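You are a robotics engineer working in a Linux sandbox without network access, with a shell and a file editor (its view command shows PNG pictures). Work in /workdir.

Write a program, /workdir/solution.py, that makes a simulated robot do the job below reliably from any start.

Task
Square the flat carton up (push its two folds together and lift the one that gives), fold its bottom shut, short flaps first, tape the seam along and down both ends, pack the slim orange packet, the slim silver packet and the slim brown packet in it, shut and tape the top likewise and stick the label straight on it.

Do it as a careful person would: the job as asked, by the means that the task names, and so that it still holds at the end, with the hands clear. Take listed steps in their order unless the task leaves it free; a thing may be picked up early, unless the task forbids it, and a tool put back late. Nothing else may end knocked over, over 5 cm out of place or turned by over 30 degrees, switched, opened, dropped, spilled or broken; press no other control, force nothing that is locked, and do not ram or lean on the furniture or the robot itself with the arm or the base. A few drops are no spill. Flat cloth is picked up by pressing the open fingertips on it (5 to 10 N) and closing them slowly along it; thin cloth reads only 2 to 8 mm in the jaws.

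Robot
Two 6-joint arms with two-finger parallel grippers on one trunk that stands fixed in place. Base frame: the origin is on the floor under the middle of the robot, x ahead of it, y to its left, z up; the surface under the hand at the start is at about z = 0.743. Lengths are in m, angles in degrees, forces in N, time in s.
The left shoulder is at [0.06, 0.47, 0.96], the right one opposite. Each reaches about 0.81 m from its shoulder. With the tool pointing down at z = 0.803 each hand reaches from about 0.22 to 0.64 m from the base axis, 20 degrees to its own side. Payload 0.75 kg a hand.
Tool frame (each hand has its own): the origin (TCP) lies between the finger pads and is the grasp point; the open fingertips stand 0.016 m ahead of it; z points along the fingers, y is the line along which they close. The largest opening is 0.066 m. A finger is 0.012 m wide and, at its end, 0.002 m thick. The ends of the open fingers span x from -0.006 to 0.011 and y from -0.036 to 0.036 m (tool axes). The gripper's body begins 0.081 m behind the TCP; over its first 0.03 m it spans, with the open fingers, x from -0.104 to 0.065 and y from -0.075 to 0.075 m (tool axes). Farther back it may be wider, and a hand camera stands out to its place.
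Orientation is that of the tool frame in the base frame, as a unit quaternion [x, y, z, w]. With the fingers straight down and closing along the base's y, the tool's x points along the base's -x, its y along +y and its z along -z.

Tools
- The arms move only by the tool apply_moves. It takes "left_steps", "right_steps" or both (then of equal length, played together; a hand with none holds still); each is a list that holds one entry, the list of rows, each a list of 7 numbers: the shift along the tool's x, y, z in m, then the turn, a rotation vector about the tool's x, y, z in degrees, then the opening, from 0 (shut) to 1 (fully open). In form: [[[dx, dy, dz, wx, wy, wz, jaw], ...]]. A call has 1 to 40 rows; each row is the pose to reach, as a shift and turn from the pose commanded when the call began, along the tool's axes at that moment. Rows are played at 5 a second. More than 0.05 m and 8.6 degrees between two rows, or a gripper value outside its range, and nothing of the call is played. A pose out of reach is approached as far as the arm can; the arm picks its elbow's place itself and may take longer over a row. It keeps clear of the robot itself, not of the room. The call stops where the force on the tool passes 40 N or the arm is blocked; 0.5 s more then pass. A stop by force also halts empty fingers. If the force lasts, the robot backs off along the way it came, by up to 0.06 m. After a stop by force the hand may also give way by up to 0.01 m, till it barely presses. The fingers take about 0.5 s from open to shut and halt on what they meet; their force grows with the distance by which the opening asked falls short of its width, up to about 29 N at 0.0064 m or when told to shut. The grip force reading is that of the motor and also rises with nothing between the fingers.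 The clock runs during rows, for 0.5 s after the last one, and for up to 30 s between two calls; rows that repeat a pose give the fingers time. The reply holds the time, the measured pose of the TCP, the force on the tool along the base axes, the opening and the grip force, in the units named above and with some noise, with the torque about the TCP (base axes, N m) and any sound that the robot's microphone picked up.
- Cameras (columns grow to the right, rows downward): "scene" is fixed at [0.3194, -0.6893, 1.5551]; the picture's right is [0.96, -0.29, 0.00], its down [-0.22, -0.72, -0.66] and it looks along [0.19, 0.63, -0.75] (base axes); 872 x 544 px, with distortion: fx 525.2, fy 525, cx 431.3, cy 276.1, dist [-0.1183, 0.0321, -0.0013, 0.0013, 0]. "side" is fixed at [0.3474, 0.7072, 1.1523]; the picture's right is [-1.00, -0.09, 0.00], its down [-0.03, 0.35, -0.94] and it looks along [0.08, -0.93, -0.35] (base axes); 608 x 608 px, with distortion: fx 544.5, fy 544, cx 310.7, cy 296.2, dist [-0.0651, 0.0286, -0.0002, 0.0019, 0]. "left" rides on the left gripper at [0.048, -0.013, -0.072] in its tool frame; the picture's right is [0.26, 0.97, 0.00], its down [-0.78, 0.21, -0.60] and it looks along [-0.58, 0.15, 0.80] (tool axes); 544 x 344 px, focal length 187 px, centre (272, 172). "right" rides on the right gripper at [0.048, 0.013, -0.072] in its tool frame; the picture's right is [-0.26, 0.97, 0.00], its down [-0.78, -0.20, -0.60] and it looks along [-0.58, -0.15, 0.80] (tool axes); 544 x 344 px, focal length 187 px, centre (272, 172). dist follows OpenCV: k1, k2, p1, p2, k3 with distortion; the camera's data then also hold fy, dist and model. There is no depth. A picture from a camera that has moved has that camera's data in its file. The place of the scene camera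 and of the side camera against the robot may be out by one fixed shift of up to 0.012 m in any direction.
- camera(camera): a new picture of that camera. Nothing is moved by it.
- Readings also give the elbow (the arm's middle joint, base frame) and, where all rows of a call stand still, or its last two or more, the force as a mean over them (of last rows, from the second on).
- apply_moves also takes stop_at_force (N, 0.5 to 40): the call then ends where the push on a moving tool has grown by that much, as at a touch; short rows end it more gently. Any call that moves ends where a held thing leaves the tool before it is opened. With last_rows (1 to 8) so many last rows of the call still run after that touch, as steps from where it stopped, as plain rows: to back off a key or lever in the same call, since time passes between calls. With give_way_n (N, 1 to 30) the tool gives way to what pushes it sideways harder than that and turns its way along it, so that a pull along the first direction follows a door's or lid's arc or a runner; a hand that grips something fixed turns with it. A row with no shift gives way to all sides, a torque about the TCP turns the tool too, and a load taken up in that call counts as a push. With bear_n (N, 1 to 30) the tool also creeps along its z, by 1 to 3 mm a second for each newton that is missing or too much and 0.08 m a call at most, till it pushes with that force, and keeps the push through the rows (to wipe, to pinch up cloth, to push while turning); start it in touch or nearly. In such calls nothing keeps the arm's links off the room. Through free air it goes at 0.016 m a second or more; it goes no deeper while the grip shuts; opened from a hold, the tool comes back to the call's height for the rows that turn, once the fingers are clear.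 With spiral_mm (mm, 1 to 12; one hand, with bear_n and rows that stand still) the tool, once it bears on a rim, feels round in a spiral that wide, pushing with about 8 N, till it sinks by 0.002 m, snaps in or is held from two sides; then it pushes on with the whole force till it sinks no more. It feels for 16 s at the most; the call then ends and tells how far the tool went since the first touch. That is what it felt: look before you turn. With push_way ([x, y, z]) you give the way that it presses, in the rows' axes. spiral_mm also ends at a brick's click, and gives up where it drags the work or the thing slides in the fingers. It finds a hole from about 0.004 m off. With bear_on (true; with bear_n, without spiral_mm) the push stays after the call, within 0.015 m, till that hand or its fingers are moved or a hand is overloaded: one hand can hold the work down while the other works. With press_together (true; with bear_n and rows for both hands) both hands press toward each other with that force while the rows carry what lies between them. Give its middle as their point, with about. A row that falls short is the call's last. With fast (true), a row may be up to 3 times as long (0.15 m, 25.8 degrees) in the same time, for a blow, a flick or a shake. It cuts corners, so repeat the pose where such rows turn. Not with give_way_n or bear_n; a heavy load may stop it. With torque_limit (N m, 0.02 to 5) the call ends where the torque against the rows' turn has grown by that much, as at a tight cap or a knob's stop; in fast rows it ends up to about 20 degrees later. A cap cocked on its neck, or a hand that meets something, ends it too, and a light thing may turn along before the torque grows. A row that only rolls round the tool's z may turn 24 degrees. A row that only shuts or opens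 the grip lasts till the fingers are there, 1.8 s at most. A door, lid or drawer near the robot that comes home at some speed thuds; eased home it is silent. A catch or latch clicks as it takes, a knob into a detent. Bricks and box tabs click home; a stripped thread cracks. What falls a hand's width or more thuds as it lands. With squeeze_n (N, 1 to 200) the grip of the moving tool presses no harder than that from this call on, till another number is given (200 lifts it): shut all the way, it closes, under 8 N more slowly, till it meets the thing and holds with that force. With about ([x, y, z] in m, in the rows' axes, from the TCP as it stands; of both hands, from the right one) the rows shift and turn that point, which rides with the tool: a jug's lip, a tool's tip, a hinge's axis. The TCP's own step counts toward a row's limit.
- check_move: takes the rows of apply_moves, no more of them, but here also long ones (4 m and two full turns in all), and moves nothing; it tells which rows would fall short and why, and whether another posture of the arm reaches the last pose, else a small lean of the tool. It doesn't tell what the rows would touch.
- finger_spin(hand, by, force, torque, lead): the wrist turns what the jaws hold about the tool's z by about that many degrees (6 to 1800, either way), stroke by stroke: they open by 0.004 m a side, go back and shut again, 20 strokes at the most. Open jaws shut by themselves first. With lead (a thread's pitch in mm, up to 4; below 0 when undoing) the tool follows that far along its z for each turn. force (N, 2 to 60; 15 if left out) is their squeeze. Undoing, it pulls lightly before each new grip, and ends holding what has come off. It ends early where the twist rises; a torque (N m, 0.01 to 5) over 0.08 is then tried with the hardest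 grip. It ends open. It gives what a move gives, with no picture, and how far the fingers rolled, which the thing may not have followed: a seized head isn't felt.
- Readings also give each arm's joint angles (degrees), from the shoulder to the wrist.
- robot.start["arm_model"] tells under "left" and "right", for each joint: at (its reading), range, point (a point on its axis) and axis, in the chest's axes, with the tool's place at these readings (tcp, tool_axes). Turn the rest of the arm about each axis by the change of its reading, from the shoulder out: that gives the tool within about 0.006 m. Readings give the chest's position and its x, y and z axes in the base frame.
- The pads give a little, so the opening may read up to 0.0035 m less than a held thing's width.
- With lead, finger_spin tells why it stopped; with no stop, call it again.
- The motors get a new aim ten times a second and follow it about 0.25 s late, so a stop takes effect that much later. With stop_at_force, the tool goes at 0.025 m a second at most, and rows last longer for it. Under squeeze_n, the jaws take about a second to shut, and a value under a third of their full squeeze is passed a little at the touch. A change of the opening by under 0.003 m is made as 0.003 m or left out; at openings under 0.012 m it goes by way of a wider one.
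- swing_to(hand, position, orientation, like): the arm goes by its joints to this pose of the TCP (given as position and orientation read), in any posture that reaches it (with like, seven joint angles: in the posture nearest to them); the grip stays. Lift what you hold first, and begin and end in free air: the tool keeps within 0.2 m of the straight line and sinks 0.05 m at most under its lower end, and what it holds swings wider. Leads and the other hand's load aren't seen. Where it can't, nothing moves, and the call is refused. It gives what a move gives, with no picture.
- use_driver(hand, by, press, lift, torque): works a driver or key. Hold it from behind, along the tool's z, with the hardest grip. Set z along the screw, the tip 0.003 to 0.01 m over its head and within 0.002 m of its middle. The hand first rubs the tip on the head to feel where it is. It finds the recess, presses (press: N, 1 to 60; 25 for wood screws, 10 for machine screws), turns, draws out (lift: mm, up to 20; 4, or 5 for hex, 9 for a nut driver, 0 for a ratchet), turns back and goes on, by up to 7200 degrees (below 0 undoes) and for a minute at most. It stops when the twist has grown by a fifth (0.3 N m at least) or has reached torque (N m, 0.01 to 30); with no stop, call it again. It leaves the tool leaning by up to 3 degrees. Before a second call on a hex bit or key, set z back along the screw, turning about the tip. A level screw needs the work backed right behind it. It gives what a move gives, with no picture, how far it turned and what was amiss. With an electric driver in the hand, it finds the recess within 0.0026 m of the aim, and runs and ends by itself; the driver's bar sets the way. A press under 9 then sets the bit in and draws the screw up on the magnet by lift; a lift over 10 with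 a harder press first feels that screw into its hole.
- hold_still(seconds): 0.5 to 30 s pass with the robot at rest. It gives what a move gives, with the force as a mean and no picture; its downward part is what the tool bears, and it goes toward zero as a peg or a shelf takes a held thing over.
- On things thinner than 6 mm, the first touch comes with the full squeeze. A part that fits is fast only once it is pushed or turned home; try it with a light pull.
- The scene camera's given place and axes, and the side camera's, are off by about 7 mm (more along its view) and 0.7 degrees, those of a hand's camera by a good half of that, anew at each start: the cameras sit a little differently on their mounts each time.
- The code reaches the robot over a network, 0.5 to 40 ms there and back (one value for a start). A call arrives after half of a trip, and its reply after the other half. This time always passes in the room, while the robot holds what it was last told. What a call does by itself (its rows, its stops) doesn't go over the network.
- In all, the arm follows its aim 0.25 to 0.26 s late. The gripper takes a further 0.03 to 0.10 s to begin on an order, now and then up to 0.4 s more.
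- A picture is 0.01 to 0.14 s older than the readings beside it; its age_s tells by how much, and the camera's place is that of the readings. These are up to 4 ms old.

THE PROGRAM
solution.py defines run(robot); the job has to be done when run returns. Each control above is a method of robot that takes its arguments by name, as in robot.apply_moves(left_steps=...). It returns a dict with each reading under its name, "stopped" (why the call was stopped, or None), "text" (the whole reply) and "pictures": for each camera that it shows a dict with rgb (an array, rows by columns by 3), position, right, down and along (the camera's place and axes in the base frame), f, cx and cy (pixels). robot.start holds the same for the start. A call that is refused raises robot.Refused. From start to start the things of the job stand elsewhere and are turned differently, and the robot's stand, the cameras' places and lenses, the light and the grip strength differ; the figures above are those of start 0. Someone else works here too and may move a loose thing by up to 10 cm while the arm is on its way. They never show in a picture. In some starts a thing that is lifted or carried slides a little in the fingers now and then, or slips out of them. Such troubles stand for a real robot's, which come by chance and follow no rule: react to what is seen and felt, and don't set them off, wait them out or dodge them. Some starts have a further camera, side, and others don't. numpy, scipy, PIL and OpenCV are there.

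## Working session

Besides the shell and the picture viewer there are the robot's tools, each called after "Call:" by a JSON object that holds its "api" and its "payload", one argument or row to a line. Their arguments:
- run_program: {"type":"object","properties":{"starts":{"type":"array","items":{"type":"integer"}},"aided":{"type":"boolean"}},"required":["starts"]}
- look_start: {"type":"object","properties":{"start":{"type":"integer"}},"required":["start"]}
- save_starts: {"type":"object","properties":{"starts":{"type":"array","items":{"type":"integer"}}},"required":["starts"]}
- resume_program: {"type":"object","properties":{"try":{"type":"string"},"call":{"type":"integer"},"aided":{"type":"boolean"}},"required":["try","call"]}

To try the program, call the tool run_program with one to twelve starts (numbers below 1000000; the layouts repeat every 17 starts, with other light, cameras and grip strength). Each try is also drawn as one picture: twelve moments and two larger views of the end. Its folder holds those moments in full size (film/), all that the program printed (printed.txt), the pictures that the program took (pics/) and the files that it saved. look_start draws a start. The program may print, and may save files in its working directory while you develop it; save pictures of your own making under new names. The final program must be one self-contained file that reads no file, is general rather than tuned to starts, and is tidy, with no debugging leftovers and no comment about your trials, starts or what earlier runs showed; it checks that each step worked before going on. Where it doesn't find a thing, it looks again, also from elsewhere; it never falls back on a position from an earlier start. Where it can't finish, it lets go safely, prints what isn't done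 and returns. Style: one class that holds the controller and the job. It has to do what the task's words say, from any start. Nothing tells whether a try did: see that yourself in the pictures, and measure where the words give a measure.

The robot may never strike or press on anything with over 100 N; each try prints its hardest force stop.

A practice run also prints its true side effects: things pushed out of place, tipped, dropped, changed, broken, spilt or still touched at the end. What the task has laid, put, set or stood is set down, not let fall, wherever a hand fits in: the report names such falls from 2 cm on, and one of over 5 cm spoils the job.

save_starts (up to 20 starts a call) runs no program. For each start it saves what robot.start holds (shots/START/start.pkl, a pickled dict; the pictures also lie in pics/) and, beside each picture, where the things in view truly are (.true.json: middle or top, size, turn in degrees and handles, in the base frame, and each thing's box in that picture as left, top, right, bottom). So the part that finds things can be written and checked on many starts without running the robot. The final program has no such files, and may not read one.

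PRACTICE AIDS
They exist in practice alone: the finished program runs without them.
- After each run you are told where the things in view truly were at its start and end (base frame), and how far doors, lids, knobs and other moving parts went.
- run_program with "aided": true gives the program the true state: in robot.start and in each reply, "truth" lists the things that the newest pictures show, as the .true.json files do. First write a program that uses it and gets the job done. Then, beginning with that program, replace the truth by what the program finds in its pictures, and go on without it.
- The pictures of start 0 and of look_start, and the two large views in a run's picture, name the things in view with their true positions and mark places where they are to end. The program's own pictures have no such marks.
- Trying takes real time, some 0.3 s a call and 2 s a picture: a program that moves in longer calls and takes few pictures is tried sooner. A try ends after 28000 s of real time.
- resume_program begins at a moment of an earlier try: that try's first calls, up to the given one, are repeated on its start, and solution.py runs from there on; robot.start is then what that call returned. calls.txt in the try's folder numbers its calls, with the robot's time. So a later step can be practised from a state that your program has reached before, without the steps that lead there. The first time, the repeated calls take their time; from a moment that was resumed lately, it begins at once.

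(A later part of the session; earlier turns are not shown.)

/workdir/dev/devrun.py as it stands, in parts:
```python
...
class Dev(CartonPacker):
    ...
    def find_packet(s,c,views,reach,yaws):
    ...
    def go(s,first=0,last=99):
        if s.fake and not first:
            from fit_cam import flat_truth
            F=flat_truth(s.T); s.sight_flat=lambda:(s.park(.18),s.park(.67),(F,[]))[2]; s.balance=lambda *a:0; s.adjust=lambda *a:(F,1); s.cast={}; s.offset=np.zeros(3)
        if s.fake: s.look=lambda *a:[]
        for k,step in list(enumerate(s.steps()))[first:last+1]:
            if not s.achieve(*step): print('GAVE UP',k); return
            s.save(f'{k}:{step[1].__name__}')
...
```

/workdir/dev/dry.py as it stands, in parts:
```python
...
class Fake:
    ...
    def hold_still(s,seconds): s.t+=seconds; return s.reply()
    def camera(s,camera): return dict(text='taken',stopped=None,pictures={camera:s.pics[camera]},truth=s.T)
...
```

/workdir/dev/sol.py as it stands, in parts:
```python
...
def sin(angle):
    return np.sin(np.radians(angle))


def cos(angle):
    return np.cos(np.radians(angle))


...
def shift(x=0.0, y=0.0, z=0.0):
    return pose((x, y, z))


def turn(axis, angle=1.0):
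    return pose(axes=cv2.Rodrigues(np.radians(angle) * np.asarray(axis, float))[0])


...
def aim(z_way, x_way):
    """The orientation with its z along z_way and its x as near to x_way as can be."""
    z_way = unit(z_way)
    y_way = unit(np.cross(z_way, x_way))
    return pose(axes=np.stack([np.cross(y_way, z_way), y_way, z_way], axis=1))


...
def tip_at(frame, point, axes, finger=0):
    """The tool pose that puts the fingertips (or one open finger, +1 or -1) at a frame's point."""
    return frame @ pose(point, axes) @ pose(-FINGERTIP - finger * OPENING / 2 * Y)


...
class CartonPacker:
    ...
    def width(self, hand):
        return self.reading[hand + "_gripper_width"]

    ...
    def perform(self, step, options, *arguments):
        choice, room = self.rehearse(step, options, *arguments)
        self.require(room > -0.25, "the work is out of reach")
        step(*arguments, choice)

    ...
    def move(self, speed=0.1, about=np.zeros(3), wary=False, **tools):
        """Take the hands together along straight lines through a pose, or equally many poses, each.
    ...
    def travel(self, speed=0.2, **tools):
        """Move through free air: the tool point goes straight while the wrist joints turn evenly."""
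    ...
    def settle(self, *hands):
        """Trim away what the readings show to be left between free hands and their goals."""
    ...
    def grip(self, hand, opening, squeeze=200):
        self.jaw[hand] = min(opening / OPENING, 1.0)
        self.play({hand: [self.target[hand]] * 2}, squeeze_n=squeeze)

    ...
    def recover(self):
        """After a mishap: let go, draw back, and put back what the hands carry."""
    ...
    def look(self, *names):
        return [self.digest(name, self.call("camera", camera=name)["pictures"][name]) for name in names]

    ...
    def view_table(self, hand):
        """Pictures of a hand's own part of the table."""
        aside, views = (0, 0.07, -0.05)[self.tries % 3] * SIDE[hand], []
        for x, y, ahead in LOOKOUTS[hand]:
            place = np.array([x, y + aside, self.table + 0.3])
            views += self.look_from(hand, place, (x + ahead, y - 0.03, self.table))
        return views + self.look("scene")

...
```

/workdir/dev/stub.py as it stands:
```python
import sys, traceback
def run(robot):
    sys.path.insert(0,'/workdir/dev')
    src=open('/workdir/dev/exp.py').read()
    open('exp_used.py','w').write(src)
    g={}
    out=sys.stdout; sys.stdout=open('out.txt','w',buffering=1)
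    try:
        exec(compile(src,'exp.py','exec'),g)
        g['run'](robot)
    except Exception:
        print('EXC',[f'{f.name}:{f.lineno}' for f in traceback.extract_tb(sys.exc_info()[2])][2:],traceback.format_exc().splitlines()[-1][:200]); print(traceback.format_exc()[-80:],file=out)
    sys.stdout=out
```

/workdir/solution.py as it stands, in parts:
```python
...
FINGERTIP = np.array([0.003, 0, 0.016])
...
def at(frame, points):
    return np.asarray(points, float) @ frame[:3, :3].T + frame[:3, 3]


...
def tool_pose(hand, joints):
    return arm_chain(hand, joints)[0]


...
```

View /workdir/v/m.png

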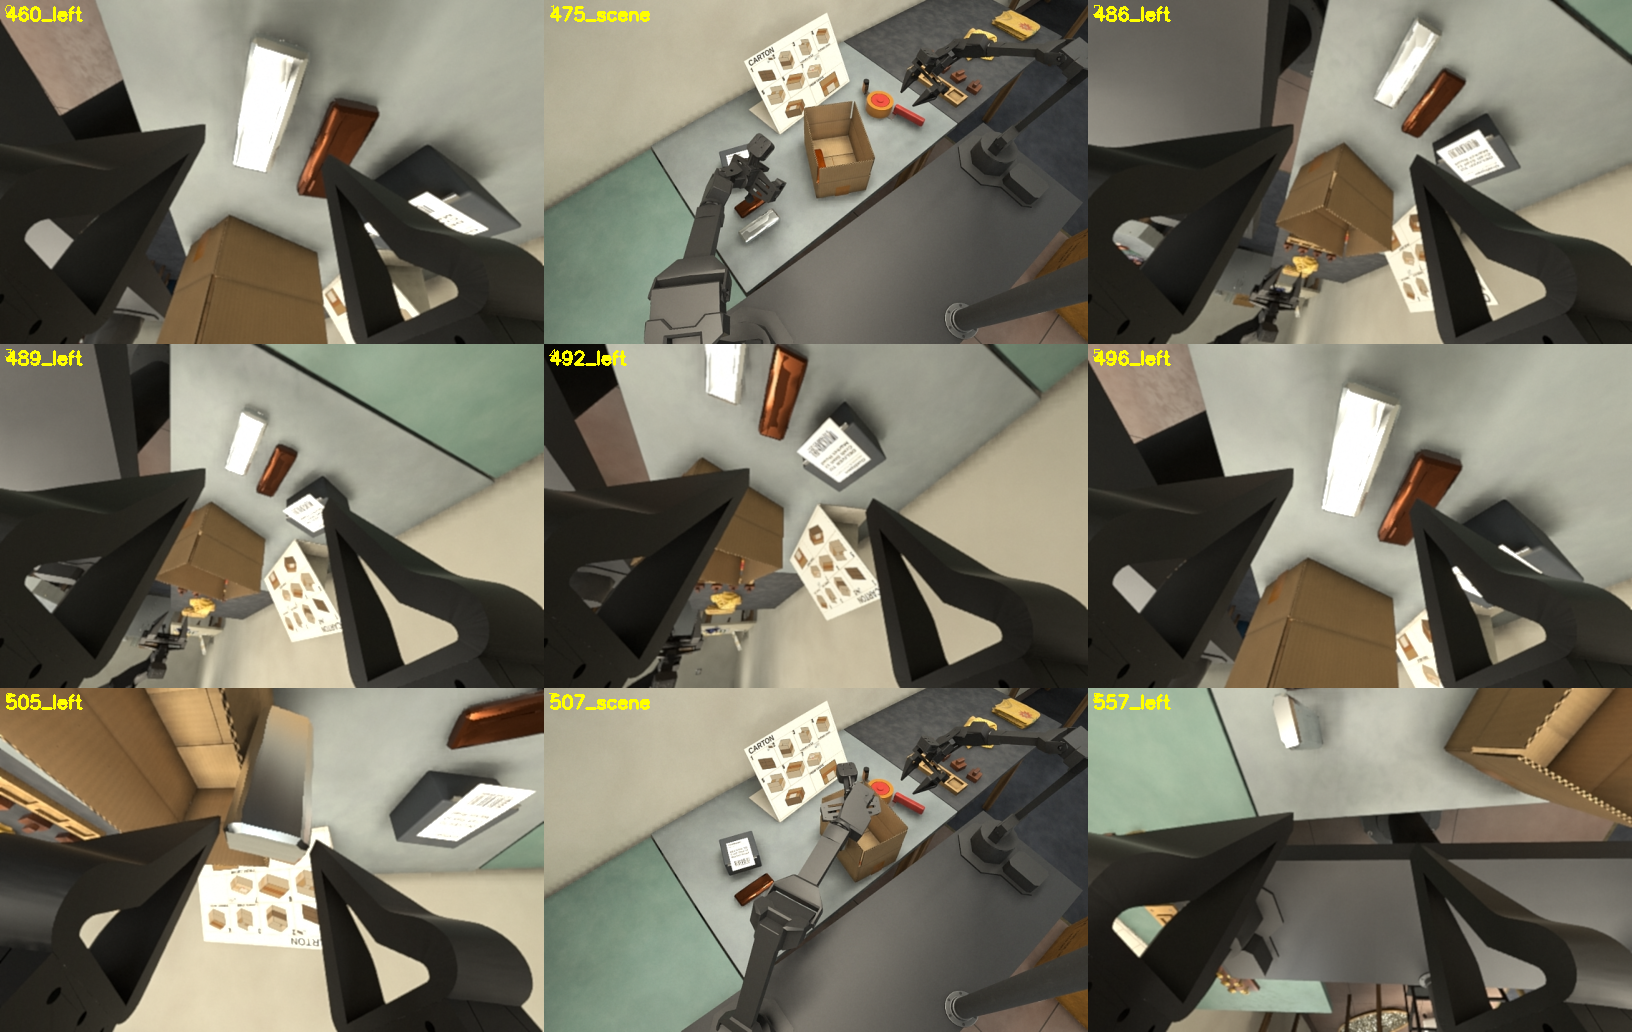

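```bash
cd /workdir; cp dev/stub.py solution.py; head -3 solution.py; cat > dev/exp.py <<'E'
from devrun import *
def run(robot):
    r=robot.camera(camera='left'); r2=robot.camera(camera='scene')
    st=robot.start
    import sys
    for t in (r.get('truth') or [])+(r2.get('truth') or []):
        if 'silver' in t['name'] or t['name']=='flat carton': print({k:v for k,v in t.items() if k in('name','centre','yaw','tilt','size')},file=sys.__stdout__)
    q=robot.hold_still(seconds=.5)
    T=tool_pose('left',np.delete(q['left_joint angles'],2))
    print(at(T,FINGERTIP),T[:3,2],T[:3,0],q['left_gripper_width'],q['left_gripper_force'],file=sys.__stdout__)
E
```

```text
import sys, traceback
def run(robot):
    sys.path.insert(0,'/workdir/dev')
```

Call:
{"api": "resume_program", "payload": {
  "try": "108_start109",
  "call": 470,
  "aided": true
}}

```text
start 109: the program ran to its end; ended at 781 s after 3 calls; force stops 0; side effects: parcel packet is still touched; picture: runs/109_start109/film.png
truly, at the start (base frame, m): slim orange packet middle [0.269, 0.298, 0.749], turned 94.0 degrees; flat carton inside top [0.378, 0.008, 0.826], turned -101.0 degrees; slim silver packet middle [0.362, 0.264, 0.749], turned 89.0 degrees; slim brown packet middle [0.45, 0.231, 0.749], turned -87.0 degrees; label middle [0.56, 0.212, 0.812], turned -107.0 degrees; flat carton front bottom flap middle [0.33, 0.018, 0.739], turned to 0.0 degrees (shut 90.0, open 0.0); flat carton left bottom flap middle [0.341, 0.052, 0.746], turned to 0.0 degrees (shut 90.0, open 0.0); flat carton back bottom flap middle [0.297, -0.149, 0.749], turned to 0.0 degrees (shut 90.0, open 0.0); flat carton right bottom flap middle [0.294, -0.184, 0.742], turned to -0.0 degrees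 (shut 90.0, open 0.0); flat carton left wall middle [0.429, 0.034, 0.746], turned to 2.0 degrees (shut 90.0, open 0.0); flat carton back wall middle [0.389, -0.167, 0.749], turned to 178.0 degrees (shut 90.0, open 0.0); flat carton right wall middle [0.382, -0.202, 0.742], turned to 2.0 degrees (shut 90.0, open 0.0); flat carton left top flap middle [0.517, 0.017, 0.746], turned to 0.0 degrees (shut 90.0, open 0.0); flat carton front top flap middle [0.514, -0.019, 0.739], turned to 0.0 degrees (shut 90.0, open 0.0); flat carton back top flap middle [0.481, -0.185, 0.749], turned to 0.0 degrees (shut 90.0, open 0.0); label feeder middle [0.585, 0.204, 0.775], turned -107.0 degrees
truly, at the end (base frame, m): flat carton middle [0.448, 0.001, 0.789], turned -26.0 degrees; slim orange packet middle [0.429, -0.022, 0.757], turned -26.0 degrees; flat carton inside top [0.409, -0.077, 0.745], turned -26.0 degrees; slim silver packet middle [0.366, 0.2, 0.749], turned 90.0 degrees; slim brown packet middle [0.45, 0.233, 0.749], turned -86.0 degrees; label middle [0.56, 0.212, 0.812], turned -107.0 degrees; flat carton back top flap middle [0.372, -0.156, 0.883], turned to -0.2 degrees (shut 90.0, open 0.0); label feeder middle [0.585, 0.204, 0.775], turned -107.0 degrees; flat carton back wall middle [0.372, -0.155, 0.789], turned to 90.3 degrees (shut 90.0, open 0.0); red tape gun middle [0.482, -0.417, 0.766], turned 15.0 degrees; flat carton right top flap middle [0.519, -0.131, 0.879], turned to -0.0 degrees (shut 90.0, open 0.0); flat carton left wall middle [0.3, -0.024, 0.789], turned to 89.7 degrees (shut 90.0, open 0.0); flat carton front top flap middle [0.447, 0.0, 0.883], turned to 1.0 degrees (shut 90.0, open 0.0); flat carton left bottom flap middle [0.339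, -0.043, 0.743], turned to 90.6 degrees (shut 90.0, open 0.0); flat carton front bottom flap middle [0.429, -0.038, 0.739], turned to 90.3 degrees (shut 90.0, open 0.0); flat carton right wall middle [0.519, -0.131, 0.789], turned to 89.7 degrees (shut 90.0, open 0.0)
truly, parts that move: flat carton front bottom flap turns from 90 (shut) to 0 (open) degrees: 0 at the start, 0 to 90.5 on the way, 90.3 at the end; flat carton left bottom flap turns from 90 (shut) to 0 (open) degrees: 0 at the start, 0 to 158.4 on the way, 90.6 at the end; flat carton back bottom flap turns from 90 (shut) to 0 (open) degrees: 0 at the start, -0.2 to 90.5 on the way, 90.3 at the end; flat carton right bottom flap turns from 90 (shut) to 0 (open) degrees: -0 at the start, -0 to 148 on the way, 90.6 at the end; flat carton left wall turns from 90 (shut) to 0 (open) degrees: 2 at the start, 2 to 135 on the way, 89.7 at the end; flat carton back wall turns from 90 (shut) to 0 (open) degrees: 178 at the start, 45 to 178 on the way, 90.3 at the end; flat carton right wall turns from 90 (shut) to 0 (open) degrees: 2 at the start, 2 to 135 on the way, 89.7 at the end; flat carton left top flap turns from 90 (shut) to 0 (open) degrees: 0 at the start, 0 to 0 on the way, 0 at the end
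{'name': 'flat carton', 'centre': [0.448, 0.001, 0.789], 'size': [0.24, 0.101, 0.004], 'yaw': -26.0, 'tilt': 90}
{'name': 'slim silver packet', 'centre': [0.366, 0.2, 0.749], 'size': [0.136, 0.053, 0.023], 'yaw': 91.0, 'tilt': 0}
{'name': 'flat carton', 'centre': [0.448, 0.001, 0.789], 'size': [0.24, 0.101, 0.004], 'yaw': -26.0, 'tilt': 90}
{'name': 'slim silver packet', 'centre': [0.366, 0.2, 0.749], 'size': [0.136, 0.053, 0.023], 'yaw': 91.0, 'tilt': 0}
[0.359 0.265 0.74 ] [ 0.015 -0.381 -0.924] [ 0.081  0.922 -0.379] 0.051 8.7
```

```bash
cd /workdir; ls runs/109_start109/pics; cat dev/off.py | head -30; cat dev/res.py; cat dev/full.py; cat dev/show2.py; cat dev/brief.sh
```

```text
518_left.json
518_left.png
519_scene.json
519_scene.png
"""offline helpers for sol.py on old (core2) pictures"""
import sys,glob,json,pickle,time; sys.path.insert(0,'/workdir/dev')
import tools; from fit_cam import flat_truth; from montage import montage
from sol import *
np.set_printoptions(precision=3,suppress=True,linewidth=200)
class R:
    def __init__(s,n): s.start=pickle.load(open(f'/workdir/shots/{n}/start.pkl','rb'))
def truth(n):
    T={}
    for f in glob.glob(f'/workdir/shots/{n}/pics/*.true.json'):
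        for t in json.load(open(f))['things']: T[t['name']]=t
    return T
def oldview(p,f):
    c=tools.load(f); p.reading={**{h+'_joint angles':np.insert(c['q'][h],2,0) for h in HANDS},**{h+'_gripper_width':c['width'][h] for h in HANDS}}
    v=p.digest(f.split('/')[-1].split('_')[1],c); v['truth']=c['truth']; return v
def draw(p,v,things,reach=.005,mask=True):
    im=v['rgb'][:,:,::-1].astype(np.uint8).copy(); e=p.eye(v)
    if mask: im[v['robot']]=im[v['robot']]//2+np.uint8([60,0,40])
    for shape,F in things:
        for c,_ in shape:
            for u in project(v,e,at(F,outline(c,at(inverse(F),e[:3,3]),.004)[0])):
                if abs(u).max()<1e4: cv2.circle(im,tuple(u.astype(int)),0,(255,0,0),-1)
        for u in edge_matches(v,e,shape,F,reach)[1] if reach>1e-4 else []: cv2.circle(im,tuple(u.astype(int)),1,(0,255,0),-1)
    return im
def view(run,n,p=None):
    d=pickle.load(open(f'/workdir/runs/{run}/v{n:03d}.pkl','rb'))
    p=p or CartonPacker(R(0)); p.zero_error,p.mount_error,p.cast=d['cal']; p.reading=d['reading']; v=p.digest(d['name'],d['pic']); v['truth']=d['T']; return p,v
heading=lambda F:np.degrees(np.arctan2(F[1,0],F[0,0]))
def uviews(run,names,calrun,widths=(.066,.066)):
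    """views of an unaided run's pictures, with the calibration of an aided run of the same start"""
from devrun import *
def run(robot):
    s,k=resumed(robot,'082'); s.go(k)
from devrun import *
def run(robot): Dev(robot).go()
"""show2.py cols scale run:n[:x0,y0,x1,y1] ... -> v/m.png"""
import sys,pickle,cv2,glob; from montage import montage
ims=[]
for a in sys.argv[3:]:
    r,n,*c=a.split(':'); im=pickle.load(open(f'/workdir/runs/{r.replace("_","_start")}/v{int(n):03d}.pkl','rb'))['pic']['rgb'][:,:,::-1]
    if c: x0,y0,x1,y1=map(int,c[0].split(',')); im=im[y0:y1,x0:x1]
    ims.append(cv2.resize(im,(544,344),interpolation=cv2.INTER_AREA if im.shape[1]>544 else cv2.INTER_CUBIC))
montage(ims,'/workdir/v/m.png',int(sys.argv[1]),float(sys.argv[2]))
sh /workdir/dev/outs.sh $1 | grep -E "^==|^!!|^Couldn|GAVE|EXC|>>|labelled [0-9]+ True|room (-|0\.[0-2])|room \S+ (-|0\.[0-2])|^CK [0-9]+ 13" | grep -v -E "roll:[0-9]+ move heard: snap(, rip)?$" | cut -c1-190 | awk '/^== /{n=0} {n++; if(n<'${2:-16}') print}'
```

View /workdir/runs/109_start109/pics/518_left.png

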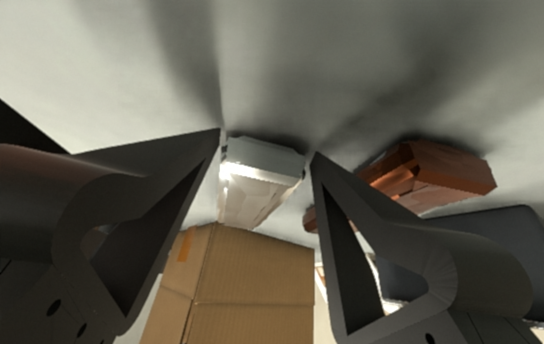

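```bash
cd /workdir; cat > dev/exp.py <<'E'
from devrun import *
class E(Dev):
    def probe(s,colour,offs,option):
        off_centre,spin,lean=option['left']
        def grasp(frame,up): return tip_at(frame,(0,0,.008+up),aim((sin(lean),0,-cos(lean)),-X))
        s.jaw['left']=1.0
        s.travel(left=grasp(s.packet@turn(Z,spin),.2))
        for off in offs:
            P=s.packet@turn(Z,spin)@shift(-off)
            s.move(left=grasp(P,.03)); s.settle('left'); s.move(speed=.05,left=grasp(P,0)); s.grip('left',0,9)
            if not s.room:
                s.look('left','scene'); print('PROBE',colour,s.n-1,off,spin,lean,round(s.width('left'),3)); pickle.dump((s.packet,P),open(f'probe_{s.n-1}.pkl','wb'))
            s.grip('left',.066); s.move(left=grasp(P,.03))
        s.move(left=grasp(P,.2))
def run(robot):
    s=E(robot); s.go(0,1)
    views=s.view_table('left')
    for colour in('orange','silver','brown'):
        try:
            s.packet=shift(.42,.22,s.table); s.find_packet(colour,views,.26,range(-90,90,9))
            opts=[(0,sp,20) for sp in((0,180) if s.packet[1,0]<0 else (180,0))]
            s.perform(s.probe,opts,colour,(0,.03,.058,-.05))
        except RuntimeError as e: print('skip',colour,e); s.recover()
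E
```

```text
(no output)
```

Call:
{"api": "run_program", "payload": {
  "starts": [109,107,108,110,111,112,113,114,115,117,118,97],
  "aided": true
}}

```text
start 109: the program ran to its end; ended at 245 s after 171 calls; force stops 0; side effects: none; picture: runs/110_start109/film.png
truly, at the start (base frame, m): slim orange packet middle [0.269, 0.298, 0.749], turned 94.0 degrees; flat carton inside top [0.378, 0.008, 0.826], turned -101.0 degrees; slim silver packet middle [0.362, 0.264, 0.749], turned 89.0 degrees; slim brown packet middle [0.45, 0.231, 0.749], turned -87.0 degrees; label middle [0.56, 0.212, 0.812], turned -107.0 degrees; flat carton front bottom flap middle [0.33, 0.018, 0.739], turned to 0.0 degrees (shut 90.0, open 0.0); flat carton left bottom flap middle [0.341, 0.052, 0.746], turned to 0.0 degrees (shut 90.0, open 0.0); flat carton back bottom flap middle [0.297, -0.149, 0.749], turned to 0.0 degrees (shut 90.0, open 0.0); flat carton right bottom flap middle [0.294, -0.184, 0.742], turned to -0.0 degrees (shut 90.0, open 0.0); flat carton left wall middle [0.429, 0.034, 0.746], turned to 2.0 degrees (shut 90.0, open 0.0); flat carton back wall middle [0.389, -0.167, 0.749], turned to 178.0 degrees (shut 90.0, open 0.0); flat carton right wall middle [0.382, -0.202, 0.742], turned to 2.0 degrees (shut 90.0, open 0.0); flat carton left top flap middle [0.517, 0.017, 0.746], turned to 0.0 degrees (shut 90.0, open 0.0); flat carton front top flap middle [0.514, -0.019, 0.739], turned to 0.0 degrees (shut 90.0, open 0.0); flat carton back top flap middle [0.481, -0.185, 0.749], turned to 0.0 degrees (shut 90.0, open 0.0); label feeder middle [0.585, 0.204, 0.775], turned -107.0 degrees
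truly, at the end (base frame, m): flat carton middle [0.422, 0.0, 0.739], turned -101.0 degrees; slim orange packet middle [0.269, 0.299, 0.749], turned 96.0 degrees; flat carton inside top [0.378, 0.008, 0.826], turned -101.0 degrees; slim silver packet middle [0.363, 0.264, 0.749], turned 87.0 degrees; slim brown packet middle [0.45, 0.231, 0.749], turned -87.0 degrees; label middle [0.56, 0.212, 0.812], turned -107.0 degrees; flat carton right wall middle [0.382, -0.202, 0.742], turned to 2.0 degrees (shut 90.0, open 0.0); flat carton back wall middle [0.389, -0.167, 0.749], turned to 178.0 degrees (shut 90.0, open 0.0); flat carton right bottom flap middle [0.294, -0.184, 0.742], turned to -0.0 degrees (shut 90.0, open 0.0); flat carton back bottom flap middle [0.297, -0.149, 0.749], turned to 0.0 degrees (shut 90.0, open 0.0); flat carton right top flap middle [0.47, -0.219, 0.742], turned to -0.0 degrees (shut 90.0, open 0.0); flat carton back top flap middle [0.481, -0.185, 0.749], turned to 0.0 degrees (shut 90.0, open 0.0); red tape gun middle [0.483, -0.419, 0.766], turned 14.0 degrees; label feeder middle [0.585, 0.204, 0.775], turned -107.0 degrees; flat carton left bottom flap middle [0.341, 0.052, 0.746], turned to 0.0 degrees (shut 90.0, open 0.0); flat carton left wall middle [0.429, 0.034, 0.746], turned to 2.0 degrees (shut 90.0, open 0.0)
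truly, parts that move: flat carton front bottom flap turns from 90 (shut) to 0 (open) degrees: 0 at the start, 0 to 0 on the way, 0 at the end; flat carton left bottom flap turns from 90 (shut) to 0 (open) degrees: 0 at the start, 0 to 0 on the way, 0 at the end; flat carton back bottom flap turns from 90 (shut) to 0 (open) degrees: 0 at the start, 0 to 0 on the way, 0 at the end; flat carton right bottom flap turns from 90 (shut) to 0 (open) degrees: -0 at the start, -0 to -0 on the way, -0 at the end; flat carton left wall turns from 90 (shut) to 0 (open) degrees: 2 at the start, 2 to 2 on the way, 2 at the end; flat carton back wall turns from 90 (shut) to 0 (open) degrees: 178 at the start, 178 to 178 on the way, 178 at the end; flat carton right wall turns from 90 (shut) to 0 (open) degrees: 2 at the start, 2 to 2 on the way, 2 at the end; flat carton left top flap turns from 90 (shut) to 0 (open) degrees: 0 at the start, 0 to 0 on the way, 0 at the end

start 107: the program ran to its end; ended at 278 s after 210 calls; force stops 0; side effects: none; picture: runs/110_start107/film.png
truly, at the start (base frame, m): flat carton middle [0.457, -0.124, 0.738], turned -85.0 degrees; slim orange packet middle [0.35, 0.216, 0.748], turned -79.0 degrees; flat carton inside top [0.413, -0.128, 0.825], turned -85.0 degrees; slim silver packet middle [0.438, 0.185, 0.748], turned -95.0 degrees; slim brown packet middle [0.529, 0.214, 0.748], turned -84.0 degrees; label middle [0.615, 0.118, 0.811], turned -95.0 degrees; flat carton left bottom flap middle [0.365, -0.097, 0.745], turned to 0.0 degrees (shut 90.0, open 0.0); flat carton front bottom flap middle [0.364, -0.132, 0.738], turned to 0.0 degrees (shut 90.0, open 0.0); flat carton left wall middle [0.454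, -0.089, 0.745], turned to 2.0 degrees (shut 90.0, open 0.0); flat carton left top flap middle [0.544, -0.082, 0.745], turned to 0.0 degrees (shut 90.0, open 0.0); flat carton back bottom flap middle [0.378, -0.301, 0.748], turned to 0.0 degrees (shut 90.0, open 0.0); flat carton front top flap middle [0.551, -0.116, 0.738], turned to 0.0 degrees (shut 90.0, open 0.0); flat carton back wall middle [0.471, -0.294, 0.748], turned to 178.0 degrees (shut 90.0, open 0.0); flat carton back top flap middle [0.565, -0.286, 0.748], turned to 0.0 degrees (shut 90.0, open 0.0); label feeder middle [0.64, 0.116, 0.774], turned -95.0 degrees
truly, at the end (base frame, m): flat carton middle [0.457, -0.124, 0.738], turned -85.0 degrees; slim orange packet middle [0.349, 0.214, 0.748], turned -79.0 degrees; flat carton inside top [0.413, -0.128, 0.825], turned -85.0 degrees; slim silver packet middle [0.442, 0.184, 0.748], turned -95.0 degrees; slim brown packet middle [0.527, 0.213, 0.748], turned -84.0 degrees; label middle [0.615, 0.118, 0.811], turned -96.0 degrees; label feeder middle [0.641, 0.116, 0.774], turned -96.0 degrees; block holder middle [0.428, -0.759, 0.746], turned -4.0 degrees; printing block middle [0.295, -0.871, 0.759], turned -88.0 degrees; flat carton left top flap middle [0.544, -0.082, 0.745], turned to 0.0 degrees (shut 90.0, open 0.0); printing block middle [0.383, -0.877, 0.759], turned -103.0 degrees; flat carton left wall middle [0.454, -0.089, 0.745], turned to 2.0 degrees (shut 90.0, open 0.0); flat carton front top flap middle [0.551, -0.116, 0.738], turned to 0.0 degrees (shut 90.0, open 0.0); flat carton left bottom flap middle [0.365, -0.097, 0.745], turned to 0.0 degrees (shut 90.0, open 0.0); printing block middle [0.471, -0.882, 0.759], turned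 -91.0 degrees; flat carton front bottom flap middle [0.364, -0.132, 0.738], turned to 0.0 degrees (shut 90.0, open 0.0)
truly, parts that move: flat carton left bottom flap turns from 90 (shut) to 0 (open) degrees: 0 at the start, 0 to 0 on the way, 0 at the end; flat carton front bottom flap turns from 90 (shut) to 0 (open) degrees: 0 at the start, 0 to 0 on the way, 0 at the end; flat carton left wall turns from 90 (shut) to 0 (open) degrees: 2 at the start, 2 to 2 on the way, 2 at the end; flat carton left top flap turns from 90 (shut) to 0 (open) degrees: 0 at the start, 0 to 0 on the way, 0 at the end; flat carton back bottom flap turns from 90 (shut) to 0 (open) degrees: 0 at the start, 0 to 0 on the way, 0 at the end; flat carton front top flap turns from 90 (shut) to 0 (open) degrees: 0 at the start, 0 to 0 on the way, 0 at the end; flat carton back wall turns from 90 (shut) to 0 (open) degrees: 178 at the start, 178 to 178 on the way, 178 at the end; flat carton back top flap turns from 90 (shut) to 0 (open) degrees: 0 at the start, 0 to 0 on the way, 0 at the end

start 108: the program ran to its end; ended at 254 s after 177 calls; force stops 0; side effects: none; picture: runs/110_start108/film.png
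truly, at the start (base frame, m): flat carton middle [0.47, -0.105, 0.749], turned -90.0 degrees; slim orange packet middle [0.357, 0.173, 0.759], turned -91.0 degrees; flat carton inside top [0.425, -0.104, 0.836], turned -90.0 degrees; slim silver packet middle [0.441, 0.169, 0.759], turned -93.0 degrees; slim brown packet middle [0.526, 0.165, 0.759], turned -95.0 degrees; label middle [0.617, 0.176, 0.822], turned -93.0 degrees; flat carton left bottom flap middle [0.38, -0.069, 0.756], turned to 0.0 degrees (shut 90.0, open 0.0); flat carton front bottom flap middle [0.376, -0.104, 0.749], turned to 0.0 degrees (shut 90.0, open 0.0); flat carton left wall middle [0.47, -0.069, 0.756], turned to 2.0 degrees (shut 90.0, open 0.0); flat carton back bottom flap middle [0.376, -0.274, 0.759], turned to 0.0 degrees (shut 90.0, open 0.0); flat carton left top flap middle [0.56, -0.07, 0.756], turned to 0.0 degrees (shut 90.0, open 0.0); flat carton front top flap middle [0.564, -0.105, 0.749], turned to 0.0 degrees (shut 90.0, open 0.0); flat carton back wall middle [0.469, -0.274, 0.759], turned to 178.0 degrees (shut 90.0, open 0.0); flat carton right bottom flap middle [0.379, -0.309, 0.752], turned to -0.0 degrees (shut 90.0, open 0.0); flat carton right wall middle [0.469, -0.31, 0.752], turned to 2.0 degrees (shut 90.0, open 0.0); flat carton back top flap middle [0.563, -0.275, 0.759], turned to 0.0 degrees (shut 90.0, open 0.0)
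truly, at the end (base frame, m): flat carton middle [0.47, -0.105, 0.749], turned -90.0 degrees; slim orange packet middle [0.356, 0.172, 0.759], turned -90.0 degrees; flat carton inside top [0.425, -0.104, 0.836], turned -90.0 degrees; slim silver packet middle [0.441, 0.169, 0.759], turned -92.0 degrees; slim brown packet middle [0.526, 0.165, 0.759], turned -95.0 degrees; label middle [0.617, 0.176, 0.822], turned -93.0 degrees; flat carton back bottom flap middle [0.376, -0.274, 0.759], turned to 0.0 degrees (shut 90.0, open 0.0); flat carton right bottom flap middle [0.379, -0.309, 0.752], turned to -0.0 degrees (shut 90.0, open 0.0); flat carton back wall middle [0.469, -0.274, 0.759], turned to 178.0 degrees (shut 90.0, open 0.0); flat carton right wall middle [0.469, -0.31, 0.752], turned to 2.0 degrees (shut 90.0, open 0.0); flat carton front bottom flap middle [0.376, -0.104, 0.749], turned to 0.0 degrees (shut 90.0, open 0.0); flat carton left bottom flap middle [0.38, -0.069, 0.756], turned to 0.0 degrees (shut 90.0, open 0.0); flat carton back top flap middle [0.563, -0.275, 0.759], turned to 0.0 degrees (shut 90.0, open 0.0); flat carton right top flap middle [0.559, -0.31, 0.752], turned to -0.0 degrees (shut 90.0, open 0.0); flat carton left wall middle [0.47, -0.069, 0.756], turned to 2.0 degrees (shut 90.0, open 0.0); red tape gun middle [0.459, -0.509, 0.776], turned 7.0 degrees
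truly, parts that move: flat carton left bottom flap turns from 90 (shut) to 0 (open) degrees: 0 at the start, 0 to 0 on the way, 0 at the end; flat carton front bottom flap turns from 90 (shut) to 0 (open) degrees: 0 at the start, 0 to 0 on the way, 0 at the end; flat carton left wall turns from 90 (shut) to 0 (open) degrees: 2 at the start, 2 to 2 on the way, 2 at the end; flat carton back bottom flap turns from 90 (shut) to 0 (open) degrees: 0 at the start, 0 to 0 on the way, 0 at the end; flat carton left top flap turns from 90 (shut) to 0 (open) degrees: 0 at the start, 0 to 0 on the way, 0 at the end; flat carton front top flap turns from 90 (shut) to 0 (open) degrees: 0 at the start, 0 to 0 on the way, 0 at the end; flat carton back wall turns from 90 (shut) to 0 (open) degrees: 178 at the start, 178 to 178 on the way, 178 at the end; flat carton right bottom flap turns from 90 (shut) to 0 (open) degrees: -0 at the start, -0 to -0 on the way, -0 at the end

start 110: the program ran to its end; ended at 291 s after 221 calls; force stops 0; side effects: none; picture: runs/110_start110/film.png
truly, at the start (base frame, m): flat carton middle [0.487, -0.069, 0.737], turned -92.0 degrees; slim orange packet middle [0.384, 0.264, 0.746], turned 113.0 degrees; flat carton inside top [0.443, -0.067, 0.823], turned -92.0 degrees; slim silver packet middle [0.478, 0.184, 0.746], turned -93.0 degrees; slim brown packet middle [0.554, 0.149, 0.746], turned -89.0 degrees; label middle [0.691, 0.171, 0.81], turned -122.0 degrees; flat carton left bottom flap middle [0.399, -0.031, 0.744], turned to 0.0 degrees (shut 90.0, open 0.0); flat carton front bottom flap middle [0.394, -0.066, 0.737], turned to 0.0 degrees (shut 90.0, open 0.0); flat carton left wall middle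 [0.488, -0.033, 0.744], turned to 2.0 degrees (shut 90.0, open 0.0); flat carton back bottom flap middle [0.388, -0.235, 0.746], turned to 0.0 degrees (shut 90.0, open 0.0); flat carton back wall middle [0.482, -0.238, 0.746], turned to 178.0 degrees (shut 90.0, open 0.0); flat carton right bottom flap middle [0.391, -0.271, 0.74], turned to -0.0 degrees (shut 90.0, open 0.0); flat carton left top flap middle [0.578, -0.036, 0.744], turned to 0.0 degrees (shut 90.0, open 0.0); flat carton front top flap middle [0.581, -0.071, 0.737], turned to 0.0 degrees (shut 90.0, open 0.0); flat carton right wall middle [0.481, -0.274, 0.74], turned to 2.0 degrees (shut 90.0, open 0.0); flat carton back top flap middle [0.576, -0.241, 0.746], turned to 0.0 degrees (shut 90.0, open 0.0)
truly, at the end (base frame, m): flat carton middle [0.487, -0.069, 0.737], turned -92.0 degrees; slim orange packet middle [0.385, 0.264, 0.746], turned 115.0 degrees; flat carton inside top [0.443, -0.067, 0.823], turned -92.0 degrees; slim silver packet middle [0.475, 0.154, 0.746], turned -92.0 degrees; slim brown packet middle [0.55, 0.149, 0.746], turned -89.0 degrees; label middle [0.691, 0.171, 0.81], turned -122.0 degrees; label feeder middle [0.713, 0.157, 0.772], turned -122.0 degrees; flat carton left top flap middle [0.578, -0.036, 0.744], turned to 0.0 degrees (shut 90.0, open 0.0); flat carton left wall middle [0.488, -0.033, 0.744], turned to 2.0 degrees (shut 90.0, open 0.0); flat carton front top flap middle [0.581, -0.071, 0.737], turned to 0.0 degrees (shut 90.0, open 0.0); flat carton left bottom flap middle [0.399, -0.031, 0.744], turned to 0.0 degrees (shut 90.0, open 0.0); flat carton front bottom flap middle [0.394, -0.066, 0.737], turned to 0.0 degrees (shut 90.0, open 0.0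); printing block middle [0.326, -0.857, 0.758], turned -88.0 degrees; block holder middle [0.459, -0.746, 0.745], turned -4.0 degrees; printing block middle [0.414, -0.863, 0.758], turned -103.0 degrees; printing block middle [0.502, -0.869, 0.758], turned -91.0 degrees
truly, parts that move: flat carton left bottom flap turns from 90 (shut) to 0 (open) degrees: 0 at the start, 0 to 0 on the way, 0 at the end; flat carton front bottom flap turns from 90 (shut) to 0 (open) degrees: 0 at the start, 0 to 0 on the way, 0 at the end; flat carton left wall turns from 90 (shut) to 0 (open) degrees: 2 at the start, 2 to 2 on the way, 2 at the end; flat carton back bottom flap turns from 90 (shut) to 0 (open) degrees: 0 at the start, 0 to 0 on the way, 0 at the end; flat carton back wall turns from 90 (shut) to 0 (open) degrees: 178 at the start, 178 to 178 on the way, 178 at the end; flat carton right bottom flap turns from 90 (shut) to 0 (open) degrees: -0 at the start, -0 to -0 on the way, -0 at the end; flat carton left top flap turns from 90 (shut) to 0 (open) degrees: 0 at the start, 0 to 0 on the way, 0 at the end; flat carton front top flap turns from 90 (shut) to 0 (open) degrees: 0 at the start, 0 to 0 on the way, 0 at the end

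start 111: the program ran to its end; ended at 260 s after 171 calls; force stops 0; side effects: none; picture: runs/110_start111/film.png
truly, at the start (base frame, m): flat carton middle [0.421, -0.06, 0.746], turned -77.0 degrees; slim orange packet middle [0.27, 0.178, 0.756], turned -89.0 degrees; flat carton inside top [0.377, -0.07, 0.833], turned -77.0 degrees; slim silver packet middle [0.358, 0.155, 0.756], turned -100.0 degrees; slim brown packet middle [0.443, 0.211, 0.756], turned -85.0 degrees; label middle [0.55, 0.215, 0.82], turned -83.0 degrees; label feeder middle [0.576, 0.218, 0.782], turned -83.0 degrees; flat carton left bottom flap middle [0.325, -0.046, 0.753], turned to 0.0 degrees (shut 90.0, open 0.0); flat carton front bottom flap middle [0.329, -0.081, 0.746], turned to 0.0 degrees (shut 90.0, open 0.0); flat carton left wall middle [0.413, -0.026, 0.753], turned to 2.0 degrees (shut 90.0, open 0.0); flat carton left top flap middle [0.501, -0.006, 0.753], turned to 0.0 degrees (shut 90.0, open 0.0); flat carton back bottom flap middle [0.367, -0.246, 0.756], turned to 0.0 degrees (shut 90.0, open 0.0); flat carton front top flap middle [0.512, -0.039, 0.746], turned to 0.0 degrees (shut 90.0, open 0.0); flat carton back wall middle [0.459, -0.226, 0.756], turned to 178.0 degrees (shut 90.0, open 0.0); flat carton right bottom flap middle [0.379, -0.28, 0.749], turned to -0.0 degrees (shut 90.0, open 0.0); flat carton right wall middle [0.466, -0.26, 0.749], turned to 2.0 degrees (shut 90.0, open 0.0)
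truly, at the end (base frame, m): flat carton middle [0.421, -0.06, 0.746], turned -77.0 degrees; slim orange packet middle [0.271, 0.18, 0.756], turned -88.0 degrees; flat carton inside top [0.377, -0.07, 0.833], turned -77.0 degrees; slim silver packet middle [0.359, 0.153, 0.756], turned -99.0 degrees; slim brown packet middle [0.443, 0.211, 0.756], turned -85.0 degrees; label middle [0.55, 0.215, 0.82], turned -83.0 degrees; flat carton back bottom flap middle [0.367, -0.246, 0.756], turned to 0.0 degrees (shut 90.0, open 0.0); flat carton right bottom flap middle [0.379, -0.28, 0.749], turned to -0.0 degrees (shut 90.0, open 0.0); flat carton back wall middle [0.459, -0.226, 0.756], turned to 178.0 degrees (shut 90.0, open 0.0); flat carton right wall middle [0.466, -0.26, 0.749], turned to 2.0 degrees (shut 90.0, open 0.0); label feeder middle [0.576, 0.218, 0.782], turned -83.0 degrees; flat carton back top flap middle [0.55, -0.205, 0.756], turned to 0.0 degrees (shut 90.0, open 0.0); red tape gun middle [0.472, -0.453, 0.773], turned 27.0 degrees; flat carton right top flap middle [0.554, -0.24, 0.749], turned to -0.0 degrees (shut 90.0, open 0.0); flat carton front bottom flap middle [0.329, -0.081, 0.746], turned to 0.0 degrees (shut 90.0, open 0.0); flat carton left bottom flap middle [0.325, -0.046, 0.753], turned to 0.0 degrees (shut 90.0, open 0.0)
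truly, parts that move: flat carton left bottom flap turns from 90 (shut) to 0 (open) degrees: 0 at the start, 0 to 0 on the way, 0 at the end; flat carton front bottom flap turns from 90 (shut) to 0 (open) degrees: 0 at the start, 0 to 0 on the way, 0 at the end; flat carton left wall turns from 90 (shut) to 0 (open) degrees: 2 at the start, 2 to 2 on the way, 2 at the end; flat carton left top flap turns from 90 (shut) to 0 (open) degrees: 0 at the start, 0 to 0 on the way, 0 at the end; flat carton back bottom flap turns from 90 (shut) to 0 (open) degrees: 0 at the start, 0 to 0 on the way, 0 at the end; flat carton front top flap turns from 90 (shut) to 0 (open) degrees: 0 at the start, 0 to 0 on the way, 0 at the end; flat carton back wall turns from 90 (shut) to 0 (open) degrees: 178 at the start, 178 to 178 on the way, 178 at the end; flat carton right bottom flap turns from 90 (shut) to 0 (open) degrees: -0 at the start, -0 to -0 on the way, -0 at the end

start 112: the program ran to its end; ended at 210 s after 148 calls; force stops 0; side effects: none; picture: runs/110_start112/film.png
truly, at the start (base frame, m): flat carton middle [0.363, -0.004, 0.735], turned -82.0 degrees; slim orange packet middle [0.249, 0.307, 0.744], turned 91.0 degrees; flat carton inside top [0.319, -0.01, 0.821], turned -82.0 degrees; slim silver packet middle [0.355, 0.239, 0.744], turned -92.0 degrees; slim brown packet middle [0.442, 0.243, 0.744], turned -85.0 degrees; label middle [0.538, 0.274, 0.808], turned -69.0 degrees; flat carton left bottom flap middle [0.269, 0.018, 0.742], turned to 0.0 degrees (shut 90.0, open 0.0); flat carton front bottom flap middle [0.27, -0.017, 0.735], turned to 0.0 degrees (shut 90.0, open 0.0); flat carton left wall middle [0.358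, 0.031, 0.742], turned to 2.0 degrees (shut 90.0, open 0.0); flat carton left top flap middle [0.447, 0.043, 0.742], turned to 0.0 degrees (shut 90.0, open 0.0); flat carton front top flap middle [0.456, 0.009, 0.735], turned to 0.0 degrees (shut 90.0, open 0.0); flat carton back bottom flap middle [0.294, -0.186, 0.745], turned to 0.0 degrees (shut 90.0, open 0.0); flat carton back wall middle [0.387, -0.172, 0.745], turned to 178.0 degrees (shut 90.0, open 0.0); flat carton right bottom flap middle [0.303, -0.22, 0.738], turned to -0.0 degrees (shut 90.0, open 0.0); flat carton right wall middle [0.392, -0.207, 0.738], turned to 2.0 degrees (shut 90.0, open 0.0); flat carton back top flap middle [0.48, -0.159, 0.745], turned to 0.0 degrees (shut 90.0, open 0.0)
truly, at the end (base frame, m): flat carton middle [0.363, -0.004, 0.735], turned -82.0 degrees; slim orange packet middle [0.249, 0.307, 0.744], turned 91.0 degrees; flat carton inside top [0.319, -0.01, 0.821], turned -82.0 degrees; slim silver packet middle [0.357, 0.238, 0.744], turned -91.0 degrees; slim brown packet middle [0.442, 0.243, 0.744], turned -85.0 degrees; label middle [0.538, 0.274, 0.808], turned -69.0 degrees; flat carton right bottom flap middle [0.303, -0.22, 0.738], turned to -0.0 degrees (shut 90.0, open 0.0); flat carton right wall middle [0.392, -0.207, 0.738], turned to 2.0 degrees (shut 90.0, open 0.0); flat carton back wall middle [0.387, -0.172, 0.745], turned to 178.0 degrees (shut 90.0, open 0.0); flat carton back bottom flap middle [0.294, -0.186, 0.745], turned to 0.0 degrees (shut 90.0, open 0.0); red tape gun middle [0.448, -0.409, 0.762], turned 2.0 degrees; flat carton right top flap middle [0.481, -0.195, 0.738], turned to -0.0 degrees (shut 90.0, open 0.0); flat carton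 back top flap middle [0.48, -0.159, 0.745], turned to 0.0 degrees (shut 90.0, open 0.0); label feeder middle [0.563, 0.283, 0.77], turned -69.0 degrees; flat carton left wall middle [0.358, 0.031, 0.742], turned to 2.0 degrees (shut 90.0, open 0.0); flat carton left top flap middle [0.447, 0.043, 0.742], turned to 0.0 degrees (shut 90.0, open 0.0)
truly, parts that move: flat carton left bottom flap turns from 90 (shut) to 0 (open) degrees: 0 at the start, 0 to 0 on the way, 0 at the end; flat carton front bottom flap turns from 90 (shut) to 0 (open) degrees: 0 at the start, 0 to 0 on the way, 0 at the end; flat carton left wall turns from 90 (shut) to 0 (open) degrees: 2 at the start, 2 to 2 on the way, 2 at the end; flat carton left top flap turns from 90 (shut) to 0 (open) degrees: 0 at the start, 0 to 0 on the way, 0 at the end; flat carton front top flap turns from 90 (shut) to 0 (open) degrees: 0 at the start, 0 to 0 on the way, 0 at the end; flat carton back bottom flap turns from 90 (shut) to 0 (open) degrees: 0 at the start, 0 to 0 on the way, 0 at the end; flat carton back wall turns from 90 (shut) to 0 (open) degrees: 178 at the start, 178 to 178 on the way, 178 at the end; flat carton right bottom flap turns from 90 (shut) to 0 (open) degrees: -0 at the start, -0 to -0 on the way, -0 at the end

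start 113: the program ran to its end; ended at 232 s after 176 calls; force stops 0; side effects: none; picture: runs/110_start113/film.png
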